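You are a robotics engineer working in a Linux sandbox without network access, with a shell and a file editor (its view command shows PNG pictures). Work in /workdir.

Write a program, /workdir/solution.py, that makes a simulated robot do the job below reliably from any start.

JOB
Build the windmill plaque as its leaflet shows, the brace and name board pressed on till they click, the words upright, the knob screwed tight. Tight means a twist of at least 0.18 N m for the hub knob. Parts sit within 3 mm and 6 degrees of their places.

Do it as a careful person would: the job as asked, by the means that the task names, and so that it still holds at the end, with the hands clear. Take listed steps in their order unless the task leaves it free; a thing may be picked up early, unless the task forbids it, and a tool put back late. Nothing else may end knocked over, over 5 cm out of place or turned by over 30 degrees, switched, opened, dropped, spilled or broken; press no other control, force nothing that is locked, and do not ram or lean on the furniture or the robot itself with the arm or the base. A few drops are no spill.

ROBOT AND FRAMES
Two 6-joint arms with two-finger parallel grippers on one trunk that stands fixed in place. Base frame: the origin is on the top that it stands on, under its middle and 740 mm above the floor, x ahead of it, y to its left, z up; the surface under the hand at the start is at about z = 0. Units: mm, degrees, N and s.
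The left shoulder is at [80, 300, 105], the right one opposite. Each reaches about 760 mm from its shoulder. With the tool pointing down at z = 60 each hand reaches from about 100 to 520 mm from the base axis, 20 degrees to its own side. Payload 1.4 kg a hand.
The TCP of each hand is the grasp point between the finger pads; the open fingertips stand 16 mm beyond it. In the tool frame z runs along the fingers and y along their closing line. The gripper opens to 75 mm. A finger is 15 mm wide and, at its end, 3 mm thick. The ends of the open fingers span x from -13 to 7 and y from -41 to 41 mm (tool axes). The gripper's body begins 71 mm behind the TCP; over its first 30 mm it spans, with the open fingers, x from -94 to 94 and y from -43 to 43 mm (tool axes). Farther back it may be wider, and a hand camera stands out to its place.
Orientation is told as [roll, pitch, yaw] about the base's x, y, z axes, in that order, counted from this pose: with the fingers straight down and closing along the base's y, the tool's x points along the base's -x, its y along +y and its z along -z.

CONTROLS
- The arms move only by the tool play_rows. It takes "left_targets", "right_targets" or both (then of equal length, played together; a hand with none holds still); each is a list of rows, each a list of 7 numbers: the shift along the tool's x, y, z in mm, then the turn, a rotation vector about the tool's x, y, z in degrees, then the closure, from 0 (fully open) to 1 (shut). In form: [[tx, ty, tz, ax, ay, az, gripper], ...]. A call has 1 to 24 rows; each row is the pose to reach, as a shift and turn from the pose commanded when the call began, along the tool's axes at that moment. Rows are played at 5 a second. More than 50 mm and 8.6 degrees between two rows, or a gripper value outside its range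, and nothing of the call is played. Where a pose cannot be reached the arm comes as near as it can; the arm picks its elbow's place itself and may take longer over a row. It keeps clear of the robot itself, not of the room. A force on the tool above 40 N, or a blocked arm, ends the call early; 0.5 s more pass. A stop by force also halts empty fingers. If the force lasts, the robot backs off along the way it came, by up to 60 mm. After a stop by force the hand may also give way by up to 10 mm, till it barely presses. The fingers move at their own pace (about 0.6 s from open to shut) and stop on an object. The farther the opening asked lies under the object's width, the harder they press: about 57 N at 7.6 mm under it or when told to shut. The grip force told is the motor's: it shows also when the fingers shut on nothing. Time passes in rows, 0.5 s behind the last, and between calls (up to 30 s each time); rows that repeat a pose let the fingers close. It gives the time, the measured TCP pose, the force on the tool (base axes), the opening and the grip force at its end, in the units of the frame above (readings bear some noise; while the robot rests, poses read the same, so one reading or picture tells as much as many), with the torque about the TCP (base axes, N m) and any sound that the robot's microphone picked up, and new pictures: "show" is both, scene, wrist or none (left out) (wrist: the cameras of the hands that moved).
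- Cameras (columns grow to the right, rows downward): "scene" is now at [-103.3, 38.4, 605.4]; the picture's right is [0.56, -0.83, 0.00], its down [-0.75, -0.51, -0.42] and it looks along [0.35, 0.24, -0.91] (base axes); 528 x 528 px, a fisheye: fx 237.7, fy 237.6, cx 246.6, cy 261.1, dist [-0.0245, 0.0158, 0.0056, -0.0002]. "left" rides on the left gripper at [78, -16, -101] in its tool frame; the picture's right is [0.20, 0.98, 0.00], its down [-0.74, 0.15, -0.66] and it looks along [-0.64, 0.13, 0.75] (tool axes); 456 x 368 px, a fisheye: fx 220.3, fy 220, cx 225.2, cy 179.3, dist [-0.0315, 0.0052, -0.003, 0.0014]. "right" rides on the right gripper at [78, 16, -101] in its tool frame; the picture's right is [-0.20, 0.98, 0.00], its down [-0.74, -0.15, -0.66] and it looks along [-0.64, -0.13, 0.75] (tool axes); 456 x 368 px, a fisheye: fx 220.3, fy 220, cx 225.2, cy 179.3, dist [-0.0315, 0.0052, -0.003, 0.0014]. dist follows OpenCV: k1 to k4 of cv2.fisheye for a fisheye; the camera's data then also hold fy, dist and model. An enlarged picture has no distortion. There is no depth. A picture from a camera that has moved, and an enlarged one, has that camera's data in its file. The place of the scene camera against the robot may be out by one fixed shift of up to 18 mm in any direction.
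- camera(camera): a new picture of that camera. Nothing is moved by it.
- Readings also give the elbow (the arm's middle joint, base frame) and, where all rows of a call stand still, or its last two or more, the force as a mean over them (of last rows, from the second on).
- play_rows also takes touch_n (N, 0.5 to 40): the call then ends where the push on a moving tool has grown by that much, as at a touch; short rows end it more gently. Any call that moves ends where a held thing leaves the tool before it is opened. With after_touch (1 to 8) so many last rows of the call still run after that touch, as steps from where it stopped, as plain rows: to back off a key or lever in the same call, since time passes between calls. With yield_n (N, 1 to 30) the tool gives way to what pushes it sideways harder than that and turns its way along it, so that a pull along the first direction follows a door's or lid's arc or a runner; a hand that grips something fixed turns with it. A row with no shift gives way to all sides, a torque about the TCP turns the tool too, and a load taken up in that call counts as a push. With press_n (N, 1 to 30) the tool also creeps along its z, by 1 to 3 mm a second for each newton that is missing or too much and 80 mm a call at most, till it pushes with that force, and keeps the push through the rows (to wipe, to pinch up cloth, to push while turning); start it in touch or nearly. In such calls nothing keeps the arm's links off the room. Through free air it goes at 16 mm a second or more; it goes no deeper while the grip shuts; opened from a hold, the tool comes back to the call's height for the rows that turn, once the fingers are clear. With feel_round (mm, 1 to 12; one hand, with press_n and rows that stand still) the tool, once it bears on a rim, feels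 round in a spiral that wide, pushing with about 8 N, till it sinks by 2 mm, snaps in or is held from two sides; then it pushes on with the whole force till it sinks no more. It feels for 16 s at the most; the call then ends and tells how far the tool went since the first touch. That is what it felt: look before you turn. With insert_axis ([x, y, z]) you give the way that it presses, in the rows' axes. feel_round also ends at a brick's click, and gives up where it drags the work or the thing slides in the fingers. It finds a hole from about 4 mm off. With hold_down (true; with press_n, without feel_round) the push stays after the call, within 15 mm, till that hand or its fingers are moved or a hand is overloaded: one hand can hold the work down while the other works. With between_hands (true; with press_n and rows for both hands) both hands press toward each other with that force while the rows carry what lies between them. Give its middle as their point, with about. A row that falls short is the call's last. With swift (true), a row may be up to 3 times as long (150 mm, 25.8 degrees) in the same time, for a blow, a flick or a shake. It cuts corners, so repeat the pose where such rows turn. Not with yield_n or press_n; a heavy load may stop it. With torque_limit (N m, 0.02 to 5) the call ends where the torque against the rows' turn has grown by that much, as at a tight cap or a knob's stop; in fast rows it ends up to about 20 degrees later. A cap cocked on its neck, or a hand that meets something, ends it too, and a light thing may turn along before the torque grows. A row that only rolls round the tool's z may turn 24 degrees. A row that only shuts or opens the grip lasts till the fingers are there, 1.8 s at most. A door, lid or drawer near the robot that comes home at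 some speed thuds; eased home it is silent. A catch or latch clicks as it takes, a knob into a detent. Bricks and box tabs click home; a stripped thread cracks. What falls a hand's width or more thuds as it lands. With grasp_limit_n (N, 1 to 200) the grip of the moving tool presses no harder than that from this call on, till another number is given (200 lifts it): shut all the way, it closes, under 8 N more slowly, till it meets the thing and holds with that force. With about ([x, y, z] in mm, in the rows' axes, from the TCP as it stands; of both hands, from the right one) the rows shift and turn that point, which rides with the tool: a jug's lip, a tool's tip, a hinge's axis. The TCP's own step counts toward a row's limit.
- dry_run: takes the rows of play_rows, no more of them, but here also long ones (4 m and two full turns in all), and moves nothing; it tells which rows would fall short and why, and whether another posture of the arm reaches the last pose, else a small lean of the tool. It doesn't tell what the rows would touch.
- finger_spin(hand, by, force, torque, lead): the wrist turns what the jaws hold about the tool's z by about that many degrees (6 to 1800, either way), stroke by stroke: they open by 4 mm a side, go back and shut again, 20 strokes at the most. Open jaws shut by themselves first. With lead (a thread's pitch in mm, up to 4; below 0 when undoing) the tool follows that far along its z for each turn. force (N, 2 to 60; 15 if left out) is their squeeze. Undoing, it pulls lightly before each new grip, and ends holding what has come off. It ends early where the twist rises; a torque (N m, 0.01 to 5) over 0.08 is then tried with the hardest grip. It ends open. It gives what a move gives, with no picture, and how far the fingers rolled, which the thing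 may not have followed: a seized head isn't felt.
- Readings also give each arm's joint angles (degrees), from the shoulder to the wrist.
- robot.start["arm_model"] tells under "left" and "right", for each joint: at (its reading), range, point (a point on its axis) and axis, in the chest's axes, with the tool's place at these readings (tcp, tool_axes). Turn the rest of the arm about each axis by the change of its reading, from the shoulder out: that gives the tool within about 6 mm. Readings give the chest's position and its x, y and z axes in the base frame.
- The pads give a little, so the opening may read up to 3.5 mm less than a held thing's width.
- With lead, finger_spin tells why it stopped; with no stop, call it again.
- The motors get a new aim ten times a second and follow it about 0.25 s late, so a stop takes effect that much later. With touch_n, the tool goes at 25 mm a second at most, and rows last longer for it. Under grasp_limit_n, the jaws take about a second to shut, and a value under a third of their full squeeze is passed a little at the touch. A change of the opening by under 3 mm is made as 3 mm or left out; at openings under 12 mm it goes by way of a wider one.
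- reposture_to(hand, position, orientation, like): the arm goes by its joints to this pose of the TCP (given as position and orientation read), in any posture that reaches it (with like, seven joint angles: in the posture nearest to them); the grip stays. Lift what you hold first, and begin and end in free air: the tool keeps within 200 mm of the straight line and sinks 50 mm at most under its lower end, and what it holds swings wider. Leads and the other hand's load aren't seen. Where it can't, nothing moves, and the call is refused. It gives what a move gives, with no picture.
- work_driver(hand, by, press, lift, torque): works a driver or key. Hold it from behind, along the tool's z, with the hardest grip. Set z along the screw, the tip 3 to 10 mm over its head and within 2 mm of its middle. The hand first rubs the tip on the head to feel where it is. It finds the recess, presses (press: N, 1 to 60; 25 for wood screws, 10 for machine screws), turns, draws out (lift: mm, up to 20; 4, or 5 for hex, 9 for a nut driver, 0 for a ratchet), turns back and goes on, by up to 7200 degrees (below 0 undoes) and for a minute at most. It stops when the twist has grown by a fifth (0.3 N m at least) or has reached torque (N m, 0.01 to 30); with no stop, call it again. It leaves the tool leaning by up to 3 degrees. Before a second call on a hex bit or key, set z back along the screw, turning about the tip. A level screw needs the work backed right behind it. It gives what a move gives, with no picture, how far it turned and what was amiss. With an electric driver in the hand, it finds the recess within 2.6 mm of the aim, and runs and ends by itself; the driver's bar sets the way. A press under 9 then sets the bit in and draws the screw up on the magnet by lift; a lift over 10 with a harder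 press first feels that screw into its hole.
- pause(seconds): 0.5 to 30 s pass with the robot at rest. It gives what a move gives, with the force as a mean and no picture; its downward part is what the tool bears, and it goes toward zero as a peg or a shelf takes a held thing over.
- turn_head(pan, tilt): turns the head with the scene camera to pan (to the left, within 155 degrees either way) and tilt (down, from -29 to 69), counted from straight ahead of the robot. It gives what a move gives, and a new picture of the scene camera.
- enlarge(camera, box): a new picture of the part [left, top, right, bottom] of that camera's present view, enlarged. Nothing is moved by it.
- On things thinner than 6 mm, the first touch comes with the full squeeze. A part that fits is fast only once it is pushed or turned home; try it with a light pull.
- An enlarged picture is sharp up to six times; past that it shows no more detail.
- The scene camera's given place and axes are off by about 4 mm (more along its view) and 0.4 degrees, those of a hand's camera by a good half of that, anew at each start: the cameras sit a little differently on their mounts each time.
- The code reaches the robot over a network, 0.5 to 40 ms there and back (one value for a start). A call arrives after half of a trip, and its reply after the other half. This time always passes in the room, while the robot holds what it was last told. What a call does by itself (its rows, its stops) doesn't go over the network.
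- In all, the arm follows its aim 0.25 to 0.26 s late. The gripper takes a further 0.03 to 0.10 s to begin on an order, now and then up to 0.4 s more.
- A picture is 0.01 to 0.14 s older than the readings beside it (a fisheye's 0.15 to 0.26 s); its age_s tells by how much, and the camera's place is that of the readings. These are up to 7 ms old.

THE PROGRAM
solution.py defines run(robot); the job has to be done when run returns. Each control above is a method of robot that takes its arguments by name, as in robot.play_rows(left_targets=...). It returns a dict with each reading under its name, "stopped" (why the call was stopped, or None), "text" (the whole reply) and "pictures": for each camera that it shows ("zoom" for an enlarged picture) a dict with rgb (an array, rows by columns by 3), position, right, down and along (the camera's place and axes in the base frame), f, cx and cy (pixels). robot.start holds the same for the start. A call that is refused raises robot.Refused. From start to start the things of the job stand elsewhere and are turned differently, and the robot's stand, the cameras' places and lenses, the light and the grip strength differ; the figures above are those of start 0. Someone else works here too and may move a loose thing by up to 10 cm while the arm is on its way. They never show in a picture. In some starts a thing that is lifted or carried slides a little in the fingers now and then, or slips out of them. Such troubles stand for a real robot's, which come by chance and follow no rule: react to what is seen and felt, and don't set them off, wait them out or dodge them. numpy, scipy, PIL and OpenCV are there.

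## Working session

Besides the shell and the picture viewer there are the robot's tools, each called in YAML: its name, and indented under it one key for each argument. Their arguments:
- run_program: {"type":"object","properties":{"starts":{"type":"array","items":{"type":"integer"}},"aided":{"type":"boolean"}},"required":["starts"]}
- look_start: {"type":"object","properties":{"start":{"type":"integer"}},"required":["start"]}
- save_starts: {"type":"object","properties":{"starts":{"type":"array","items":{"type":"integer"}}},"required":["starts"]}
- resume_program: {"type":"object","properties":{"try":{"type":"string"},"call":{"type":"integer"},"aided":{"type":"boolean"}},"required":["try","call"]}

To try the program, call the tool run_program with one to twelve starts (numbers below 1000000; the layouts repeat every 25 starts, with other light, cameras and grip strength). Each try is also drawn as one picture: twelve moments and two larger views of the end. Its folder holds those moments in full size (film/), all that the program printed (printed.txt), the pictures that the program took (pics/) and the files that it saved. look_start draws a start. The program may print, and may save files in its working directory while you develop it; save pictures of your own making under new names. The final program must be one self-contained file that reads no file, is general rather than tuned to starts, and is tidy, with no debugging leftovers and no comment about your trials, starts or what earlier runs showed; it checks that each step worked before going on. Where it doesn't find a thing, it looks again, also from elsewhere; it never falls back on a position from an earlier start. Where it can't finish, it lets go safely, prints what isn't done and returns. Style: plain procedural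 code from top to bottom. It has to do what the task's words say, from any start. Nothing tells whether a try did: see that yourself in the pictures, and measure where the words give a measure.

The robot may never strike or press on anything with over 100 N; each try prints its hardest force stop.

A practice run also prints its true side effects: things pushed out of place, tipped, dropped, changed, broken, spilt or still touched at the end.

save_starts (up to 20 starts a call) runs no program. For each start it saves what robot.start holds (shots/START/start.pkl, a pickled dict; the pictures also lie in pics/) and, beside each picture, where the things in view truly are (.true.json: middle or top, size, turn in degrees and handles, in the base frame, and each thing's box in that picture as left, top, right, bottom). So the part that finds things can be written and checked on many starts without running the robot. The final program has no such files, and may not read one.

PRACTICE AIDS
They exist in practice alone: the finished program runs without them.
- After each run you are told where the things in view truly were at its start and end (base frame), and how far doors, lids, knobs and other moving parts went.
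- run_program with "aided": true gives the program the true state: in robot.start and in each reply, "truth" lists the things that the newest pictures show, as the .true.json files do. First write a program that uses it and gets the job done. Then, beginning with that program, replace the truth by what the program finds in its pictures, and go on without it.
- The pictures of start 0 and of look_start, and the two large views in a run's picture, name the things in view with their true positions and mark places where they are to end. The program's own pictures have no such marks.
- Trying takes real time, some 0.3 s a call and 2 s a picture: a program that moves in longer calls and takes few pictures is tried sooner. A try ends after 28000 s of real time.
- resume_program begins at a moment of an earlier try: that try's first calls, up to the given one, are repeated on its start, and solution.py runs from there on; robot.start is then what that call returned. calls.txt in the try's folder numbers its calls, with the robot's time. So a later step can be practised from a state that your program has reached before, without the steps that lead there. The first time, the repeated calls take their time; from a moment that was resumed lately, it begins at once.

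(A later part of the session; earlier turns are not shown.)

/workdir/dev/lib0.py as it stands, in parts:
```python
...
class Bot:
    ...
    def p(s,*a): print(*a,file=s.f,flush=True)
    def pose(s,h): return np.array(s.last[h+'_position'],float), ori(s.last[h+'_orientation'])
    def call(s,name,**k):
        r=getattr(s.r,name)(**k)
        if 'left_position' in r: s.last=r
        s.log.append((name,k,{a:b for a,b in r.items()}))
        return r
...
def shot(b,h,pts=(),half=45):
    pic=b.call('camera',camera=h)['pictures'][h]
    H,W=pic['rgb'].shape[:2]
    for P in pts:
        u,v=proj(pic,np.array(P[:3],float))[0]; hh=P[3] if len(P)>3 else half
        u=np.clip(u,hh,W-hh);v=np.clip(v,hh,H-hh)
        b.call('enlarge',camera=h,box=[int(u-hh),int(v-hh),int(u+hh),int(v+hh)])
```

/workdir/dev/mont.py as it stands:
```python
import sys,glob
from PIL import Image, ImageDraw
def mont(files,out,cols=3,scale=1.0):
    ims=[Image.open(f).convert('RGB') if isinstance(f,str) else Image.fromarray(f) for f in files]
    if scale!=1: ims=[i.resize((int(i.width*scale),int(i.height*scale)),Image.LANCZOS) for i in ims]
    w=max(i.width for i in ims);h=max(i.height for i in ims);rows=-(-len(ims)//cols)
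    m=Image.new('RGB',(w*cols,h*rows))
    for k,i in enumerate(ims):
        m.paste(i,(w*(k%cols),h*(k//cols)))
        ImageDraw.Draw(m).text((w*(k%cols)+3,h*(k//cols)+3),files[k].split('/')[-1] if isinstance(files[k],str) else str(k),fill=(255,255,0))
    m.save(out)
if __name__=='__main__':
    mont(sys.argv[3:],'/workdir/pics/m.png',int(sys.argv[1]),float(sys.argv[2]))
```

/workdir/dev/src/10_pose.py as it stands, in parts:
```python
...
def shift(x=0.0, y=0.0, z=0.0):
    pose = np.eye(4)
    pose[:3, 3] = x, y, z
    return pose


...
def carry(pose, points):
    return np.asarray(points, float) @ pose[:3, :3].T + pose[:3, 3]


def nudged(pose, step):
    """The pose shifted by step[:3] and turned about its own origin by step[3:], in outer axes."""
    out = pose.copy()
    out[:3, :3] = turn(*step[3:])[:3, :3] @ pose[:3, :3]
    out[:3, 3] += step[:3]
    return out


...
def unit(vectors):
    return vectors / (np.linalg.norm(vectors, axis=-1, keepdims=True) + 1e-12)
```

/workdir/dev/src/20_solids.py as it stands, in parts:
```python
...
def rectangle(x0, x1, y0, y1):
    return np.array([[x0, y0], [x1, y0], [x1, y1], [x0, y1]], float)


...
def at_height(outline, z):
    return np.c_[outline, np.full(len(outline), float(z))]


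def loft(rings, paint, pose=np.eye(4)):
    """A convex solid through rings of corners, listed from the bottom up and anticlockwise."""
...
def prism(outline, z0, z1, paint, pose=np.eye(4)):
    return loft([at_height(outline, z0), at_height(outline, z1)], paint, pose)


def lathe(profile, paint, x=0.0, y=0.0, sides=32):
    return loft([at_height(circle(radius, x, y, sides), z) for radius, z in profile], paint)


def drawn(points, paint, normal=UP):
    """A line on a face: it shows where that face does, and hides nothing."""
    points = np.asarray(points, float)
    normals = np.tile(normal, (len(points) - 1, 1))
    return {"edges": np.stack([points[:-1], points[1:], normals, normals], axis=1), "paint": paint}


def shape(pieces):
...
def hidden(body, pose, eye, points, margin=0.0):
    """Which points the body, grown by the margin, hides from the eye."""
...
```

run_program:
  starts: [1,7]

```text
start 1: the program ran to its end; ended at 123 s after 123 calls; force stops 0; side effects: none; picture: runs/006_start1/film.png
truly, at the start (base frame, mm): pallet plaque middle [340.0, -20.0, 52.0], turned -90.0 degrees; tower leg middle [430.0, 181.0, 15.0], turned -1.0 degrees; tower leg middle [430.0, 135.0, 15.0], turned 1.0 degrees; slotted wheel middle [477.0, 385.0, 17.0], turned 150.0 degrees; red windmill sail middle [201.0, -196.0, 19.0], turned 1.0 degrees; silver windmill sail middle [479.0, -220.0, 19.0], turned -85.0 degrees; red windmill sail middle [221.0, -350.0, 19.0], turned -87.0 degrees; silver windmill sail middle [307.0, -220.0, 19.0], turned -89.0 degrees; red windmill sail middle [307.0, -350.0, 19.0], turned -91.0 degrees; silver windmill sail middle [258.0, -444.0, 19.0], turned 179.0 degrees; red windmill sail middle [393.0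, -220.0, 19.0], turned -95.0 degrees; silver windmill sail middle [409.0, -366.0, 19.0], turned 3.0 degrees; white hub cover middle [216.0, 358.0, 15.0], turned -103.0 degrees; tower brace middle [305.0, 175.0, 15.0], turned -86.0 degrees; red name board middle [290.0, 320.0, 15.0], turned -93.0 degrees; hub knob middle [167.0, 156.0, 20.0], turned -110.0 degrees
truly, at the end (base frame, mm): pallet plaque middle [340.0, -20.0, 52.0], turned -90.0 degrees; tower leg middle [430.0, 181.0, 15.0], turned -1.0 degrees; tower leg middle [430.0, 135.0, 15.0], turned 1.0 degrees; slotted wheel middle [477.0, 385.0, 17.0], turned 150.0 degrees; red windmill sail middle [201.0, -196.0, 19.0], turned 1.0 degrees; silver windmill sail middle [479.0, -220.0, 19.0], turned -85.0 degrees; red windmill sail middle [221.0, -350.0, 19.0], turned -87.0 degrees; silver windmill sail middle [307.0, -220.0, 19.0], turned -89.0 degrees; red windmill sail middle [307.0, -350.0, 19.0], turned -91.0 degrees; silver windmill sail middle [258.0, -444.0, 19.0], turned 179.0 degrees; red windmill sail middle [393.0, -220.0, 19.0], turned -95.0 degrees; silver windmill sail middle [409.0, -366.0, 19.0], turned 3.0 degrees; white hub cover middle [216.0, 358.0, 15.0], turned -103.0 degrees; tower brace middle [305.0, 175.0, 15.0], turned -86.0 degrees; red name board middle [290.0, 320.0, 15.0], turned -93.0 degrees; hub knob middle [167.0, 156.0, 20.0], turned -110.0 degrees

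start 7: the program ran to its end; ended at 123 s after 123 calls; force stops 0; side effects: none; picture: runs/006_start7/film.png
truly, at the start (base frame, mm): pallet plaque middle [340.0, -20.0, 52.0], turned -90.0 degrees; tower leg middle [430.0, 181.0, 15.0], turned -1.0 degrees; tower leg middle [430.0, 135.0, 15.0], turned 1.0 degrees; slotted wheel middle [509.0, 337.0, 17.0], turned 97.0 degrees; red windmill sail middle [162.0, -197.0, 16.0], turned -37.0 degrees; silver windmill sail middle [479.0, -220.0, 19.0], turned -85.0 degrees; red windmill sail middle [182.0, -346.0, 19.0], turned -93.0 degrees; silver windmill sail middle [307.0, -220.0, 19.0], turned -89.0 degrees; red windmill sail middle [307.0, -350.0, 19.0], turned -91.0 degrees; silver windmill sail middle [393.0, -350.0, 19.0], turned -93.0 degrees; red windmill sail middle [393.0, -220.0, 19.0], turned -95.0 degrees; silver windmill sail middle [513.0, -372.0, 19.0], turned 65.0 degrees; white hub cover middle [60.0, 114.0, 6.0], turned 3.0 degrees; tower brace middle [305.0, 175.0, 15.0], turned -86.0 degrees; red name board middle [245.0, 353.0, 15.0], turned 173.0 degrees; hub knob middle [133.0, 127.0, 15.0], turned 55.0 degrees
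truly, at the end (base frame, mm): pallet plaque middle [340.0, -20.0, 52.0], turned -90.0 degrees; tower leg middle [430.0, 181.0, 15.0], turned -1.0 degrees; tower leg middle [430.0, 135.0, 15.0], turned 1.0 degrees; slotted wheel middle [509.0, 337.0, 17.0], turned 97.0 degrees; red windmill sail middle [162.0, -197.0, 16.0], turned -37.0 degrees; silver windmill sail middle [479.0, -220.0, 19.0], turned -85.0 degrees; red windmill sail middle [182.0, -346.0, 19.0], turned -93.0 degrees; silver windmill sail middle [307.0, -220.0, 19.0], turned -89.0 degrees; red windmill sail middle [307.0, -350.0, 19.0], turned -91.0 degrees; silver windmill sail middle [393.0, -350.0, 19.0], turned -93.0 degrees; red windmill sail middle [393.0, -220.0, 19.0], turned -95.0 degrees; silver windmill sail middle [513.0, -372.0, 19.0], turned 65.0 degrees; white hub cover middle [60.0, 114.0, 6.0], turned 3.0 degrees; tower brace middle [305.0, 175.0, 15.0], turned -86.0 degrees; red name board middle [245.0, 353.0, 15.0], turned 173.0 degrees; hub knob middle [133.0, 127.0, 15.0], turned 55.0 degrees
```

```bash
cd /workdir; ls runs; grep time runs/006_start1/log.txt | tail -3;  grep time runs/007_start7/log.txt | tail -3; ls -la --time-style=full-iso runs/00[67]*/log.pkl; grep goto runs/006_start1/log.txt | head -20 | cut -c1-150
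```

```text
002_start1
003_start1
004_start1
005_start1
006_start1
006_start7
time 133.06973314285278 1.6275322437286377
time 136.90619111061096 1.9583802223205566
time 140.99735617637634 1.5476770401000977
-rw-r--r-- 1 agent agent 36253697 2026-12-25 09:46:33.172393629 +0000 runs/006_start1/log.pkl
-rw-r--r-- 1 agent agent 36253970 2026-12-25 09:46:34.712393685 +0000 runs/006_start7/log.pkl
left goto [275.5  11.3 130. ] err [ 0.1 -1.4  0.3] [-0.4  0.2 -0.4] F [-2.4, 2.8, -1.2] None [50.8, 19.9, 0.0, 79.0, 75.2, 96.8, 55.0]
left goto [275.5  11.3 128.1] err [0.1 0.7 0.3] [ 0.3 -0.   0.3] F [-2.2, 2.8, -1.7] None [50.9, 19.9, 0.0, 79.4, 75.3, 97.6, 55.7]
left goto [271.   98.6 165.8] err [-0.9  0.5 -1.5] [ 0.4 -0.2  0.2] F [0.7, -1.8, 1.4] None [59.4, -14.3, 0.0, 114.1, 54.8, 105.2, -55.4]
left goto [308.6 -33.6 179.7] err [-4.2 15.6 -0.7] [ 0.8 -2.5 -6.5] F [-2.4, 3.5, -1.6] None [56.6, 33.4, 0.0, 48.1, 87.7, 100.6, 2.2]
left goto [225.   40.3 130. ] err [-1.8 -0.   1. ] [0.3 0.1 0. ] F [2.6, -2.2, 1.1] None [57.5, -3.1, 0.0, 106.4, 55.2, 93.6, 16.0]
left goto [225.   40.3  79.3] err [ 0.9 -1.4  0.1] [-0.3 -0.1  0.2] F [-1.0, -0.4, 0.4] None [57.2, -1.9, 0.0, 117.2, 42.7, 93.4, 16.0]
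left goto [225.9  38.9 130. ] err [-0.2  1.7 -1.9] [ 0.1  0.1 -0.2] F [0.5, -0.9, -0.6] None [57.0, -3.3, 0.0, 107.4, 53.9, 93.3, 15.7]
left goto [237.6 149.5 198.6] err [-0.3 -1.2 -1.3] [-0.   0.2 -0.1] F [0.5, -0.5, -0.7] None [38.0, -17.7, 0.0, 103.2, 72.4, 92.6, 24.3]
left goto [238.3 -14.3 130. ] err [2.6 0.1 0. ] [ 0.1 -0.  -0.1] F [-2.8, 3.9, -2.7] None [54.1, 14.2, 0.0, 87.5, 65.7, 88.3, 48.2]
left goto [238.3 -14.3  93.4] err [-1.7  0.   0.4] [-0.2  0.   0.3] F [0.9, -2.0, 0.1] None [54.6, 13.8, 0.0, 96.3, 57.1, 88.4, 49.1]
left goto [236.6 -14.3 130. ] err [-0.3  0.5 -1.7] [-0.1 -0.1  0.1] F [0.0, -1.5, -1.7] None [54.6, 13.2, 0.0, 89.2, 64.7, 88.4, 49.2]
left goto [320.1  28.  167.9] err [ 0.6 -2.7  1.6] [-0.   0.3  0.1] F [-0.7, 1.1, -0.4] None [49.9, 22.7, 0.0, 66.5, 78.1, 92.8, -19.0]
left goto [238.7 129.2 130. ] err [2.  2.9 1.4] [-0.1 -0.  -0.2] F [2.0, -3.5, 1.6] None [41.8, -4.9, 0.0, 106.8, 70.6, 97.7, 38.2]
left goto [238.7 129.2  96.8] err [-1.9 -2.3 -0. ] [-0.2 -0.  -0.3] F [-0.9, -0.4, 1.5] None [43.2, -4.5, 0.0, 114.3, 62.9, 97.7, 39.4]
left goto [236.8 126.9 130. ] err [-0.9  0.4 -1.8] [0.  0.1 0. ] F [0.9, 0.4, -2.3] None [43.2, -5.0, 0.0, 107.5, 70.1, 97.7, 39.5]
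left goto [215.9 126.5 130. ] err [ 1.3  0.4 -0.6] [ 0.3 -0.4  0.4] F [1.3, -0.8, 1.6] None [43.5, -10.9, 0.0, 112.7, 65.4, 81.1, -11.1]
left goto [215.9 126.5 129.4] err [ 0.1  0.4 -0.1] [ 0.3 -0.   0.1] F [0.0, 1.1, -0.8] None [43.6, -10.8, 0.0, 112.7, 65.6, 80.8, -11.3]
left goto [299.4   3.8 130. ] err [-0.6 -1.   1.3] [-0.4  0.3 -0.2] F [-2.2, 2.5, -1.8] None [53.5, 14.9, 0.0, 86.0, 63.6, 82.9, -54.9]
left goto [299.4   3.8 128.9] err [-1.2  0.1  0.5] [ 0.2 -0.  -0.2] F [1.3, -1.3, 0.3] None [53.7, 14.9, 0.0, 86.4, 63.4, 83.5, -54.9]
left goto [267.   16.8 175.4] err [ 1.7 -0.3 -0.7] [-0.4  0.  -0. ] F [-2.0, 3.8, -2.4] None [60.5, 20.0, 0.0, 69.9, 81.1, 101.5, -12.1]grep: runs/007_start7/log.txt: No such file or directory
```

```bash
cd /workdir/dev/src; cat > 30_cam.py <<'E'
# ---------------------------------------------------------------- pictures

def picture(data):
    """A picture with its lens; "told" is the camera's pose by the readings."""
    told = np.eye(4)
    axes = np.column_stack([data["right"], data["down"], data["along"]])
    told[:3, :3] = Rotation.from_matrix(axes).as_matrix()
    told[:3, 3] = data["position"]
    rgb = np.ascontiguousarray(data["rgb"], np.float32)
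    return {"rgb": rgb, "told": told, "pose": told,
            "focal": np.array([data["f"], data.get("fy", data["f"])], float),
            "centre": np.array([data["cx"], data["cy"]], float),
            "dist": np.array(data["dist"], float) if data.get("model") == "fisheye" else None}


def bend(dist, angle):
    square = angle * angle
    return angle * (1 + square * (dist[0] + square * (dist[1] + square * (dist[2] + square * dist[3]))))


def project(pic, points):
    local = carry(inv(pic["pose"]), points)
    if pic["dist"] is None:
        scale = 1 / np.maximum(local[..., 2], 1e-3)
    else:
        radius = np.hypot(local[..., 0], local[..., 1]) + 1e-9
        scale = bend(pic["dist"], np.minimum(np.arctan2(radius, local[..., 2]), 1.5)) / radius
    return pic["centre"] + pic["focal"] * local[..., :2] * scale[..., None]


def rays(pic, pixels):
    """Unit rays through the pixels, in the camera's axes."""
    flat = (np.asarray(pixels, float) - pic["centre"]) / pic["focal"]
    if pic["dist"] is None:
        return unit(np.c_[flat, np.ones(len(flat))])
    bent = np.linalg.norm(flat, axis=1) + 1e-9
    angle = bent.copy()
    for _ in range(5):
        angle += bent - bend(pic["dist"], angle)
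    return np.c_[flat * (np.sin(angle) / bent)[:, None], np.cos(angle)]


def in_view(pic, pixels, border=2.0):
    height, width = pic["rgb"].shape[:2]
    inside = ((pixels >= border) & (pixels <= np.array([width, height]) - 1 - border)).all(axis=-1)
    if pic["dist"] is not None:
        inside &= np.linalg.norm((pixels - pic["centre"]) / pic["focal"], axis=-1) < 1.0
    return inside


def sample(image, pixels):
    pixels = np.ascontiguousarray(pixels, np.float32)
    return cv2.remap(image, pixels[..., 0], pixels[..., 1], cv2.INTER_LINEAR, borderMode=cv2.BORDER_REPLICATE)


def outline(pic, body, pose, blockers=(), spacing=5.0):
    """Points along those edges of a body that the picture shows, with their normals in the picture."""
    eye = pic["pose"][:3, 3]
    edges = body["edges"]
    facing = np.einsum("nkj,nj->nk", edges[:, 2:], unit(carry(inv(pose), eye) - edges[:, 0]))
    rim = (facing[:, 0] > 0) != (facing[:, 1] > 0)
    shown = np.flatnonzero(rim | ((facing.min(axis=1) > 0.1) & (body["sharp"] | body["drawn"])))
    ends = carry(pose, edges[shown, :2])
    distance = np.linalg.norm(ends - eye, axis=2).min(axis=1)
    span = np.arccos(np.clip(np.prod(unit(ends - eye), axis=1).sum(axis=1), -1, 1)) * pic["focal"][0] / spacing
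    counts = np.diff(np.r_[0, np.floor(np.cumsum(span * (distance > 10)) + 0.5)]).astype(int)
    edge = np.repeat(shown, counts)
    part = (np.arange(len(edge)) - np.repeat(np.cumsum(counts) - counts, counts) + 0.5) / np.repeat(counts, counts)
    way = edges[edge, 1] - edges[edge, 0]
    local = edges[edge, 0] + way * part[:, None]
    outward = unit(edges[edge, 2] + edges[edge, 3])
    points = carry(pose, local)
    pixels = project(pic, points)
    keep = np.flatnonzero(in_view(pic, pixels))
    keep = keep[~hidden(body, pose, eye, carry(pose, local[keep] + 0.1 * outward[keep]))]
    for other, other_pose, margin in blockers:
        keep = keep[~hidden(other, other_pose, eye, points[keep], margin)]
    edge, local, way, points, pixels = edge[keep], local[keep], unit(way[keep]), points[keep], pixels[keep]
    across = unit(np.cross(way @ pose[:3, :3].T, points - eye))
    across *= np.where((across * (outward[keep] @ pose[:3, :3].T)).sum(axis=1) < 0, -1.0, 1.0)[:, None]
    tangent = unit(project(pic, points + 0.1 * way @ pose[:3, :3].T) - pixels)
    normal = np.c_[-tangent[:, 1], tangent[:, 0]]
    scale = ((project(pic, points + 0.1 * across) - pixels) * normal).sum(axis=1) / 0.1
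    inner = ~rim[edge] | hidden(body, pose, eye, eye + (points + 0.5 * across - eye) * 3)
    return {"edge": edge, "part": part[keep], "local": local, "way": way, "points": points, "across": across,
            "pixels": pixels, "normal": normal * np.sign(scale)[:, None], "scale": np.abs(scale),
            "paint": body["paint"][edge], "drawn": body["drawn"][edge], "inner": inner}


E
cd ..; cat > ba.py <<'E'
"""dev bundle adjuster"""
import glob,pickle,sys
for f in ['00_head','10_pose','20_solids','30_cam']: exec(open('/workdir/dev/src/%s.py'%f).read())
from scipy.ndimage import gaussian_filter1d
np.set_printoptions(suppress=True,precision=2,linewidth=170)
def load(run):
    log=pickle.load(open('/workdir/runs/%s/log.pkl'%run,'rb'))
    shots=[];last=None;hist=[]
    for name,k,r in log:
        if 'left_position' in r and name not in('camera','enlarge'): last=r;hist.append((name,k,r))
        if name=='camera':
            shots.append(dict(hand=k['camera'],pics=[picture(r['pictures'][k['camera']])],read=last,hist=list(hist[-3:])))
        if name=='enlarge':
            if not shots or shots[-1]['hand']!=k['camera']: shots.append(dict(hand=k['camera'],pics=[],read=last))
            shots[-1]['pics'].append(picture(r['pictures']['zoom']))
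    for s in shots: s['pose']=s['pics'][0]['told'].copy(); s['told']=s['pose'].copy()
    return shots
def setpose(s,T):
    s['pose']=T
    for p in s['pics']: p['pose']=T
def profiles(pic,o,L,sig=1.0):
    t=np.arange(-L-4,L+5)
    tan=np.c_[-o['normal'][:,1],o['normal'][:,0]]
    base=o['pixels'][:,None]+t[None,:,None]*o['normal'][:,None]
    im=pic.setdefault('root',np.sqrt(pic['rgb']+2)*12)
    v=sum(sample(pic['rgb'],base+k*tan[:,None]) for k in(-1.5,0,1.5))/3
    mean=gaussian_filter1d(v.mean(2),3,axis=1)
    g=gaussian_filter1d(v,sig,axis=1,order=1)
    S=np.sqrt((g**2).mean(2))/np.sqrt(mean+10)*10
    r=gaussian_filter1d(v.mean(2),1.5,axis=1,order=2)/np.sqrt(mean+10)*10
    S=np.where((o['paint']=='groove')[:,None],np.maximum(r,0)*3,S)
    S=np.where((o['paint']=='grid')[:,None],np.maximum(-r,0)*6,S)
    S*=in_view(pic,base,1)
    return S[:,4:-4]
def match(pic,o,L,thr=2.0):
    S=profiles(pic,o,L)
    t=np.arange(-L,L+1)
    pk=np.zeros_like(S);pk[:,1:-1]=S[:,1:-1]*((S[:,1:-1]>=S[:,:-2])&(S[:,1:-1]>S[:,2:]))
    j=np.argmax(np.minimum(pk,12+0.2*pk)*np.exp(-0.5*(t/(0.5*L))**2),1);i=np.arange(len(j))
    ok=pk[i,j]>thr;j=np.clip(j,1,2*L-1)
    a,b,c=S[i,j-1],S[i,j],S[i,j+1]
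    off=t[j]+0.5*(a-c)/(a-2*b+c-1e-9)
    return off,ok
def overlay(pic,items,up=1,blockers=()):
    im=cv2.resize(np.clip(pic['rgb'],0,255).astype(np.uint8),None,fx=up,fy=up,interpolation=cv2.INTER_CUBIC)
    for body,pose in items:
        o=outline(pic,body,pose,blockers,spacing=3/up)
        for u,v in (o['pixels']+.5)*up-.5: im[min(int(round(v)),im.shape[0]-1),min(int(round(u)),im.shape[1]-1)]=(255,255,0) if up>0 else 0
    return im
def coarse_rot(s,items,blockers,rng=7,step=0.5):
    pic=s['pics'][0];L=32
    os_=[outline(pic,b,p,blockers,8) for b,p in items]
    o={k:np.concatenate([x[k] for x in os_]) for k in os_[0]}
    S=np.minimum(profiles(pic,o,L),8);S=gaussian_filter1d(S,1.2,axis=1)
    J=-np.cross(o['points']-s['pose'][:3,3],o['across'])*o['scale'][:,None]*np.pi/180
    g=np.arange(-rng,rng+.01,step);G=np.array(list(itertools.product(g,g,g)))
    idx=np.clip(np.rint(G@J.T).astype(int)+L,0,2*L)
    sc=S[np.arange(len(S))[None],idx].sum(1)
    setpose(s,nudged(s['pose'],np.r_[0,0,0,G[sc.argmax()]]));return G[sc.argmax()]
def adjust(shots,objs,par,free,Ls,blockers=lambda s:(),cam_sig=(10,3),verbose=False,usepics=None,hand_rel=False):
    """objs: list of dict(make=f(par)->body, pose, sig(6), shots=set or None)"""
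    for L in Ls:
        bodies=[o['make'](par) for o in objs]
        dB=[]
        for k in free:
            p2=dict(par);p2[k]+=0.01
            dB.append([(o['make'](p2)['edges'][:,:2]-b['edges'][:,:2])/0.01 for o,b in zip(objs,bodies)])
        n=6*len(shots)+6*len(objs)+len(free)
        H=np.zeros((n,n));g=np.zeros(n);res=[]
        for si,s in enumerate(shots):
            rs=[]
            for pi,pic in enumerate(s['pics']):
                if usepics is not None and not usepics(pi): continue
                for oi,(ob,body) in enumerate(zip(objs,bodies)):
                    if ob.get('shots') is not None and si not in ob['shots']: continue
                    pose=ob['pose'] if not ob.get('hand') else s['pose']@ob['pose']
                    bl=list(blockers(s))+[(b2,o2['pose'],0.5) for o2,b2 in zip(objs,bodies) if o2 is not ob and not o2.get('hand') and not o2.get('flat') and (o2.get('shots') is None or si in o2['shots'])]
                    o=outline(pic,body,pose,bl)
                    if len(o['edge'])<3: continue
                    off,ok=match(pic,o,L)
                    w=ok/(1+(off/max(0.6,L/6))**2)/0.5**2
                    a=o['across']*o['scale'][:,None]
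                    Jc=-np.c_[a,np.cross(o['points']-s['pose'][:3,3],a)*np.pi/180]
                    Jo=np.c_[a,np.cross(o['points']-pose[:3,3],a)*np.pi/180]
                    if ob.get('hand'):
                        Jc*=0;Rc=s['pose'][:3,:3];Jo=np.c_[Jo[:,:3]@Rc,Jo[:,3:]@Rc]
                    al=a@pose[:3,:3]
                    Jp=np.array([((d[oi][o['edge'],0]*(1-o['part'])[:,None]+d[oi][o['edge'],1]*o['part'][:,None])*al).sum(1) for d in dB]).reshape(len(free),len(off)).T
                    J=np.c_[Jc,Jo,Jp];ix=np.r_[6*si:6*si+6,6*len(shots)+6*oi:6*len(shots)+6*oi+6,n-len(free):n]
                    H[np.ix_(ix,ix)]+=J.T@(J*w[:,None]);g[ix]+=J.T@(w*off);rs.append(np.where(ok,off,9))
            rs=np.concatenate(rs) if rs else np.array([9.]);s['fit']=(np.mean(abs(rs)<1),np.median(abs(rs)),len(rs));res.append(rs)
            W=np.repeat(cam_sig,3)**-2.;ix=np.r_[6*si:6*si+6]
            H[ix,ix]+=W;g[ix]+=W*gap(s['pose'],s.get('prior',s['told']))
        for oi,ob in enumerate(objs):
            ob.setdefault('prior',ob['pose'].copy())
            W=np.array(ob['sig'],float)**-2.;ix=6*len(shots)+6*oi+np.arange(6)
            H[ix,ix]+=W;g[ix]+=W*gap(ob['pose'],ob['prior'])
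        ix=np.r_[n-len(free):n];H[ix,ix]+=4
        d=np.linalg.solve(H,g)
        for si,s in enumerate(shots): setpose(s,nudged(s['pose'],d[6*si:6*si+6]))
        for oi,ob in enumerate(objs): ob['pose']=nudged(ob['pose'],d[6*len(shots)+6*oi:][:6])
        for k,x in zip(free,d[n-len(free):]): par[k]+=x
        r=np.concatenate(res)
        if verbose: print('L',L,'inl',np.mean(abs(r)<1).round(3),'med',np.median(abs(r)).round(3),len(r))
    if free:
        sd=np.sqrt(np.diag(np.linalg.inv(H))[n-len(free):])
        print(', '.join('%s=%.2f(%.2f)'%(k,par[k],e) for k,e in zip(free,sd)))
def camtool(h):
    sg=1 if h=='left' else -1
    T=np.eye(4);T[:3,:3]=Rotation.from_matrix(np.array([[.20*sg,.98,0],[-.74,.15*sg,-.66],[-.64,.13*sg,.75]]).T).as_matrix();T[:3,3]=[78,-16*sg,-101];return T
def fingers(w):
    P=[]
    for sg in(1,-1):
        y=lambda a,b:sorted([sg*(w/2+a),sg*(w/2+b)])
        P.append(loft([at_height(rectangle(-50,20,*y(-1,30)),-75),at_height(rectangle(-13,8,*y(-1,5)),17)],'black'))
    P.append(prism(rectangle(-95,20,-60,60),-200,-65,'black'))
    return shape(P)
def fblock(s):
    if s['hand']=='scene': return []
    return [(fingers(s['read'][s['hand']+'_width']),s['pose']@inv(camtool(s['hand'])),1.0)]
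def plaque(p):
    P=[prism(rectangle(-150,150,-115,115),-p['th'],0,'white')]
    for y in(-p['gy'],0,p['gy']): P.append(drawn([[-148,y,-p['gz']],[148,y,-p['gz']]],'groove'))
    for x,y in[(p['x1'],p['y1']),(p['x2'],p['y2'])]:
        for sg in(1,-1): P.append(lathe([(p['pr'],0),(p['pr'],p['ph']-p['pc']),(p['pr']-p['pc'],p['ph'])],'wood',x,sg*y,16))
    P.append(lathe([(p['hr'],0),(p['hr'],p['hh'])],'black',p['hx'],0))
    P.append(prism(rectangle(p['hx']-p['sq'],p['hx']+p['sq'],-p['sq'],p['sq']),p['hh'],p['sh'],'wood'))
    P.append(lathe([(p['sr'],p['sh']),(p['sr'],p['top'])],'steel',p['hx'],0,16))
    b=shape(P);return b
E
cat > m1.py <<'E'
from ba import *
from mont import mont
par=dict(th=12,gy=57.5,gz=0.0,x1=-70,y1=35,x2=-122,y2=48,pr=3,ph=18,pc=1,hr=20,hh=30,hx=45,sq=7,sh=44,sr=3,top=74)
shots=load('006_start1')
PL=shift(340,-20,21)
b=plaque(par)
ims=[]
for s in shots[:4]+shots[16:20]:
    print(coarse_rot(s,[(b,PL)],fblock(s)))
    adjust([s],[dict(make=plaque,pose=PL,sig=[1e-3]*6)],par,[],[10,6,4],fblock,usepics=lambda i:i==0)
    print(gap(s['told'],s['pose']),s['fit'])
    ims.append(overlay(s['pics'][1],[(b,PL),(fingers(75),s['pose']@inv(camtool(s['hand'])))]))
mont(ims,'/workdir/pics/m.png',4)
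E
python3 m1.py
```

```text
[1.5 2.  1. ]
[ 0.21  2.29 -5.25  0.94  1.13  0.88] (np.float64(0.8688524590163934), np.float64(0.08940904214978218), 244)
[2.5 1.  0.5]
[ 6.45  3.23 -2.53  1.6   1.88 -0.13] (np.float64(0.8388278388278388), np.float64(0.5069363713264465), 273)
[2.  1.5 0.5]
[ 1.39  2.79 -4.26  1.3   1.39  0.49] (np.float64(0.8401486988847584), np.float64(0.21031969785690308), 269)
[3.5 1.5 1. ]
[-1.24  4.34 -4.15  1.89  0.78  0.67] (np.float64(0.8333333333333334), np.float64(0.5265430510044098), 258)
[ 1.  -0.5  2.5]
[-3.25 -1.61  3.85  1.01 -0.54  2.06] (np.float64(0.7148760330578512), np.float64(0.6068018674850464), 242)
[0.5 0.  2. ]
[ 6.78 -1.71  2.44  0.88  1.35  2.34] (np.float64(0.8666666666666667), np.float64(0.30449047684669495), 255)
[1.  0.5 2. ]
[-2.07  1.1   6.78 -0.    0.69  2.  ] (np.float64(0.6713286713286714), np.float64(0.6646386981010437), 286)
[ 1.  -0.5  1.5]
[ 3.1  -4.1  -1.35  1.6  -0.19  2.16] (np.float64(0.6294820717131474), np.float64(0.4901943504810333), 251)
```

View /workdir/pics/m.png

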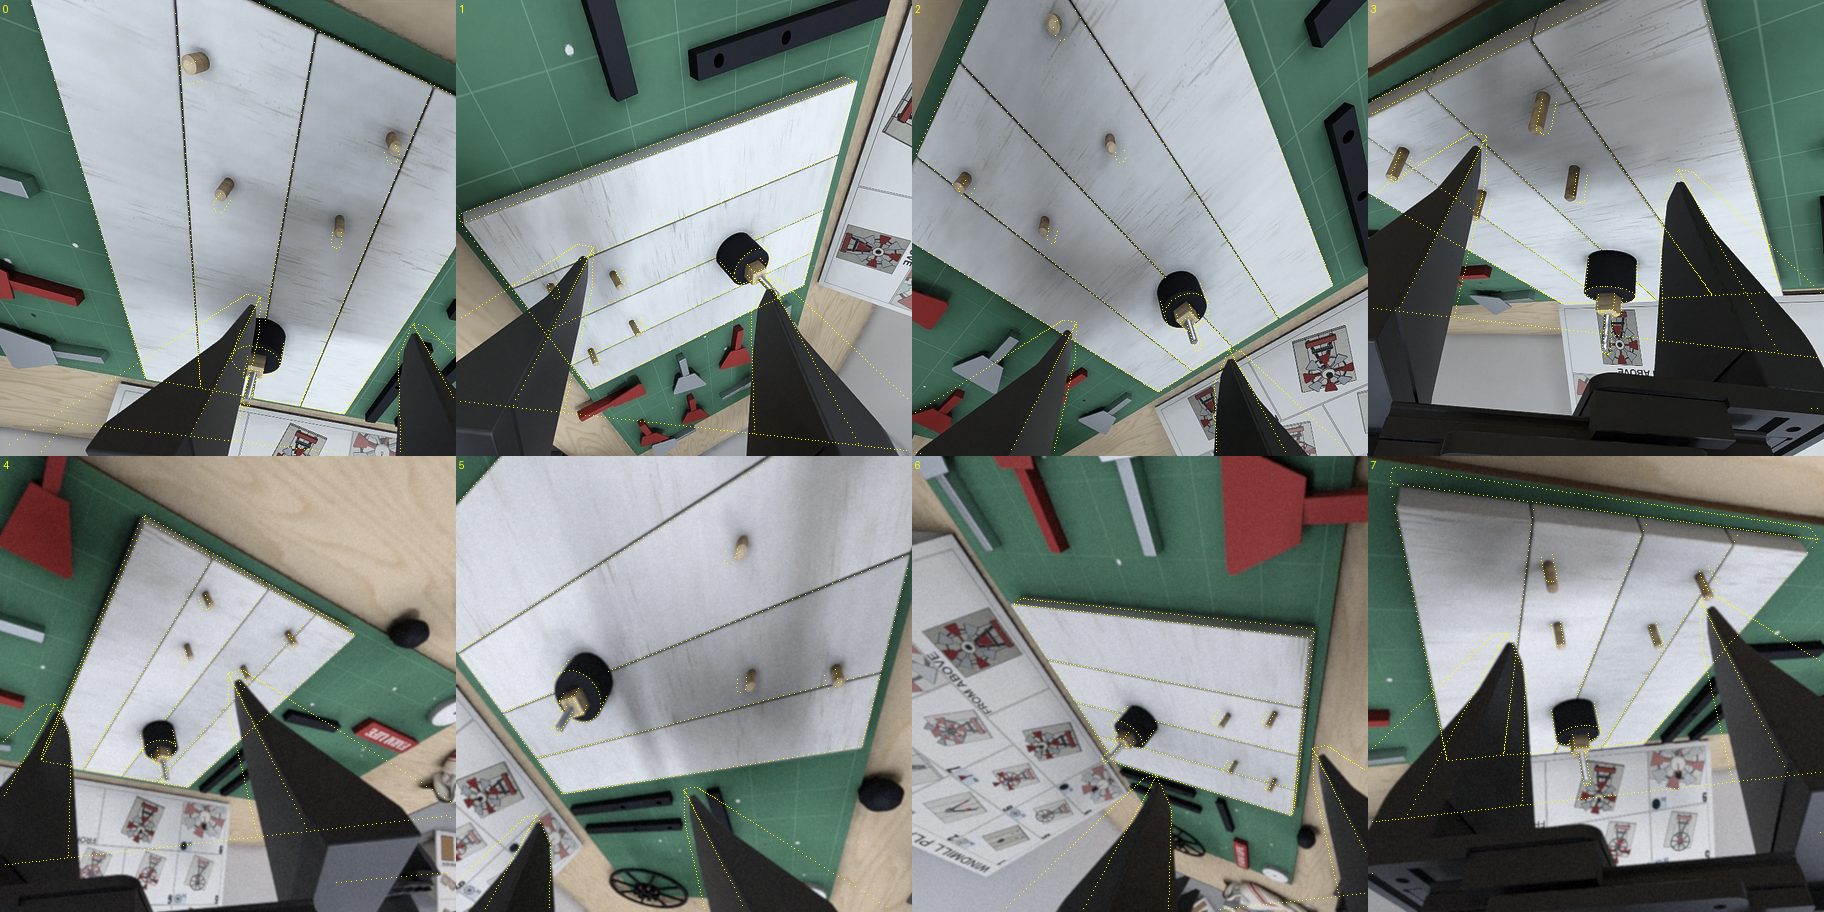

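```bash
cd /workdir/dev; cat > m1.py <<'E'
from ba import *
from mont import mont
par=dict(th=12,gy=57.5,gz=0.0,x1=-74,y1=35,x2=-124,y2=48,pr=3,ph=18,pc=1,hr=20,hh=30,hx=45,sq=7,sh=44,sr=3,top=74)
shots=load('006_start1')
PL=shift(340,-20,21)
b=plaque(par)
ob=[dict(make=plaque,pose=PL,sig=[1e-3]*6)]
for s in shots:
    coarse_rot(s,[(b,PL)],fblock(s))
    adjust([s],ob,par,[],[16,12,10,6,4],fblock,usepics=lambda i:i==0)
good=[s for s in shots if s['fit'][0]>.8]
adjust(good,ob,par,list(par),[12,10,10,8,8,6,6,4,4],fblock,verbose=True)
for s in shots:
    setpose(s,s['told']);coarse_rot(s,[(plaque(par),PL)],fblock(s))
    adjust([s],ob,par,[],[20,16,12,10,6,4],fblock,usepics=lambda i:i==0)
    T=s['pose']
    adjust([s],ob,par,[],[6,4,4],fblock,usepics=lambda i:i==1)
    print(gap(s['told'],s['pose']),gap(T,s['pose']),np.round(s['fit'],2))
adjust([s for s in shots[:16] if s['fit'][0]>.8],ob,par,list(par),[4,4,3,3],fblock,verbose=True,usepics=lambda i:i==1)
pickle.dump(par,open('plaque.pkl','wb'))
E
time python3 m1.py
```

```text
L 12 inl 0.722 med 0.498 12040
L 10 inl 0.916 med 0.217 12019
L 10 inl 0.931 med 0.184 12038
L 8 inl 0.939 med 0.179 12025
L 8 inl 0.909 med 0.186 12675
L 6 inl 0.917 med 0.182 12636
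L 6 inl 0.917 med 0.176 12668
L 4 inl 0.927 med 0.174 12638
L 4 inl 0.934 med 0.167 12651
th=14.32(0.05), gy=57.67(0.01), gz=-0.10(0.03), x1=-77.93(0.03), y1=34.04(0.03), x2=-126.01(0.02), y2=47.06(0.03), pr=2.97(0.01), ph=18.72(0.06), pc=-0.12(0.02), hr=19.64(0.02), hh=29.60(0.05), hx=40.09(0.04), sq=7.17(0.02), sh=43.11(0.07), sr=2.83(0.03), top=69.57(0.12)
[ 0.04  2.45 -5.38  0.84  1.18  0.77] [ 0.29 -0.02 -0.08 -0.07  0.11 -0.1 ] [  0.97   0.09 333.  ]
[ 1.31  4.09 -7.07  1.14  1.27  0.15] [-0.86 -0.01 -0.97  0.04 -0.1   0.07] [  0.98   0.07 428.  ]
[-0.01  3.3  -5.26  1.14  1.27  0.53] [-0.55 -0.13 -0.32  0.01  0.   -0.02] [  0.98   0.07 381.  ]
[-0.5   5.46 -5.29  1.39  1.16  0.31] [ 0.22 -0.1  -1.1  -0.18  0.05 -0.1 ] [  0.8    0.18 371.  ]
[-2.25  1.69 -2.97  0.62  1.31  0.53] [-1.   -0.14 -4.75 -0.49 -0.36  0.12] [  0.88   0.1  230.  ]
[ 1.87  4.05 -5.99  1.27  1.2   0.75] [ 0.22 -0.1  -0.   -0.1   0.13 -0.06] [  0.99   0.11 271.  ]
[-0.32  3.01 -4.04  1.04  1.47  0.49] [-0.78  0.05 -0.44 -0.   -0.05  0.03] [  0.96   0.13 387.  ]
[-0.8   2.88 -0.55  0.96  1.32  0.98] [-0.34 -0.21 -0.22  0.05 -0.12  0.01] [  0.96   0.1  112.  ]
[-1.06  3.43 -3.95  0.81  1.22  0.72] [-1.03 -0.52 -2.6  -0.19 -0.2   0.02] [  0.96   0.1  312.  ]
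[ 1.84  5.97 -6.77  1.22  1.39  0.66] [-1.43 -0.02 -0.87 -0.03 -0.21  0.15] [  0.98   0.07 390.  ]
[ 0.53  4.17 -5.42  1.17  1.22  0.71] [-0.53 -0.22 -0.26  0.07  0.02  0.01] [  0.98   0.05 377.  ]
[ 0.61  6.74 -5.49  1.35  1.11  0.27] [-0.52 -0.24 -0.42  0.06 -0.05  0.  ] [  0.95   0.09 346.  ]
[-2.04  1.64 -0.49  0.76  1.5   0.46] [ 0.69 -0.15  0.98  0.11  0.18 -0.07] [  0.89   0.19 187.  ]
[ 0.87  4.79 -6.1   1.05  1.19  0.33] [-0.73 -0.13 -1.26 -0.06 -0.11  0.09] [  0.98   0.07 347.  ]
[-0.57  0.78 -3.83 -0.02  1.28  0.67] [-0.24  0.35 -0.74 -0.14 -0.08 -0.05] [  0.97   0.05 209.  ]
[-0.04  4.37 -6.47  1.05  1.33  0.33] [-0.56  0.03 -0.6  -0.05 -0.03  0.01] [  0.97   0.06 328.  ]
[-5.12 -3.02 -2.24  1.66 -0.86  1.86] [-0.7  -1.5  -4.93  0.59 -0.2  -0.25] [  0.89   0.17 379.  ]
[-1.88 -1.55 -2.    1.15 -0.09  1.68] [-0.45 -0.28 -0.07 -0.02 -0.11 -0.11] [  0.96   0.09 338.  ]
[-3.62  0.6   0.58  0.69  0.24  1.85] [-0.6  -0.5  -3.75  0.43 -0.32 -0.2 ] [  0.86   0.25 406.  ]
[-7.13 -3.97 -1.64  1.42 -0.36  2.05] [-0.09 -0.43 -0.08 -0.03  0.11 -0.01] [  0.95   0.18 423.  ]
[-2.45 -3.67 -3.06  1.67 -0.71  1.91] [ 0.02 -0.09 -0.07 -0.09  0.06 -0.08] [  0.95   0.13 397.  ]
[-1.63 -3.98 -3.21  1.51 -1.31  1.71] [-0.37 -0.83 -1.3   0.17 -0.02 -0.09] [  0.96   0.15 447.  ]
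[-8.6  -6.09 -1.72  1.66 -1.52  2.05] [-0.57 -0.64 -0.31  0.09  0.04 -0.01] [  0.98   0.09 329.  ]
[-1.18 -6.32  0.18  1.79 -1.41  2.18] [-0.54 -0.34 -1.45  0.19 -0.17  0.  ] [  0.66   0.39 227.  ]
[-0.66  2.58 -2.76  1.78 -0.4   1.56] [-1.11 -0.14 -0.84  0.08 -0.26 -0.16] [  0.95   0.14 231.  ]
[-0.74  1.7  -1.26  1.5  -0.28  2.07] [ 0.1  -0.06 -0.99  0.1  -0.07 -0.05] [  0.87   0.23 304.  ]
[-3.29 -4.44 -2.92  1.27 -1.57  1.97] [-0.11 -0.31 -0.76  0.07  0.01 -0.08] [  0.91   0.18 405.  ]
[-1.83 -3.38 -2.79  0.95 -1.85  1.96] [-0.59  2.52 -5.35  0.63 -0.18 -0.56] [  0.8    0.32 304.  ]
[-9.92 -3.06 -0.63  1.15 -1.3   2.14] [ 0.09 -1.   -0.44  0.15  0.08  0.06] [  0.96   0.11 172.  ]
[-2.79 -4.9  -3.29  1.53 -1.59  1.58] [-0.26 -0.85 -1.56  0.22  0.02 -0.08] [  0.96   0.14 437.  ]
[-1.89  1.77 -2.37  1.27 -0.09  1.6 ] [-0.09 -0.14 -0.11 -0.   -0.12 -0.06] [  0.97   0.1  359.  ]
[-6.33 -4.49 -2.88  1.19 -1.2   2.23] [ 0.05  0.09 -0.58 -0.05 -0.01 -0.06] [  0.93   0.15 252.  ]
L 4 inl 0.962 med 0.085 5011
L 4 inl 0.964 med 0.068 5006
L 3 inl 0.964 med 0.067 5006
L 3 inl 0.964 med 0.068 5010
th=14.39(0.05), gy=57.72(0.02), gz=-0.22(0.03), x1=-78.11(0.04), y1=33.99(0.03), x2=-126.09(0.03), y2=46.96(0.03), pr=3.01(0.01), ph=19.30(0.06), pc=-0.01(0.02), hr=19.81(0.03), hh=29.90(0.07), hx=39.96(0.05), sq=7.08(0.04), sh=43.45(0.08), sr=3.03(0.05), top=69.24(0.19)
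real	0m8.005s
user	0m12.900s
sys	0m0.403s
```

```bash
cd /workdir/dev; cat > m2.py <<'E'
from ba import *
from mont import mont
par=dict(th=14,gy=57.75,gz=-0.2,x1=-78,y1=34,x2=-126,y2=47,pr=3,ph=20,pc=1,hr=20,hh=30,hx=40,sq=7,sh=44,sr=3,top=72)
PL=shift(340,-20,23)
ob=[dict(make=plaque,pose=PL,sig=[1e-3]*6)]
for dc in (0,-.5):
  shots=load('006_start1')[:16]
  out=[]
  for s in shots:
    for p in s['pics']: p['centre']+=dc
    coarse_rot(s,[(plaque(par),PL)],fblock(s))
    adjust([s],ob,par,[],[20,16,12,10,6,4,3],fblock,usepics=lambda i:i==0)
    T=s['pose']
    adjust([s],ob,par,[],[6,4,3],fblock,usepics=lambda i:i==1)
    g=gap(T,s['pose']);out.append(np.r_[g[:3]@T[:3,:3],g[3:]@T[:3,:3],s['fit'][1]])
  print(dc,np.median(out,0),np.std(out,0))
shots=load('005_start1')
ims=[]
for s in shots[-2:]:
    for p in s['pics']: p['centre']-=.5
    coarse_rot(s,[(plaque(par),PL)],fblock(s))
    adjust([s],ob,par,[],[20,16,12,10,6,4,3],fblock,usepics=lambda i:i==0)
    adjust([s],ob,par,[],[8,6,4,3],fblock)
    print(s['fit'],gap(s['told'],s['pose']))
    ims.append(overlay(s['pics'][-1],[(plaque(par),PL)],2))
mont([ims[0][100:750,100:650],ims[1][100:750,100:650]],'/workdir/pics/m.png',2)
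E
time python3 m2.py
```

```text
0 [-0.44 -0.51  0.15 -0.01  0.01  0.02  0.09] [0.45 0.97 0.37 0.12 0.09 0.09 0.05]
-0.5 [-0.5  -0.63  0.56 -0.07  0.05 -0.    0.09] [0.56 1.2  0.5  0.14 0.13 0.13 0.04]
(np.float64(0.9041916167664671), np.float64(0.16037961095571518), 668) [-0.57  3.45 -2.33  0.64  1.68  0.22]
(np.float64(0.9913232104121475), np.float64(0.13991087675094604), 461) [ 0.46  3.78 -3.05  1.03  0.69  0.9 ]
real	0m4.092s
user	0m6.997s
sys	0m0.378s
```

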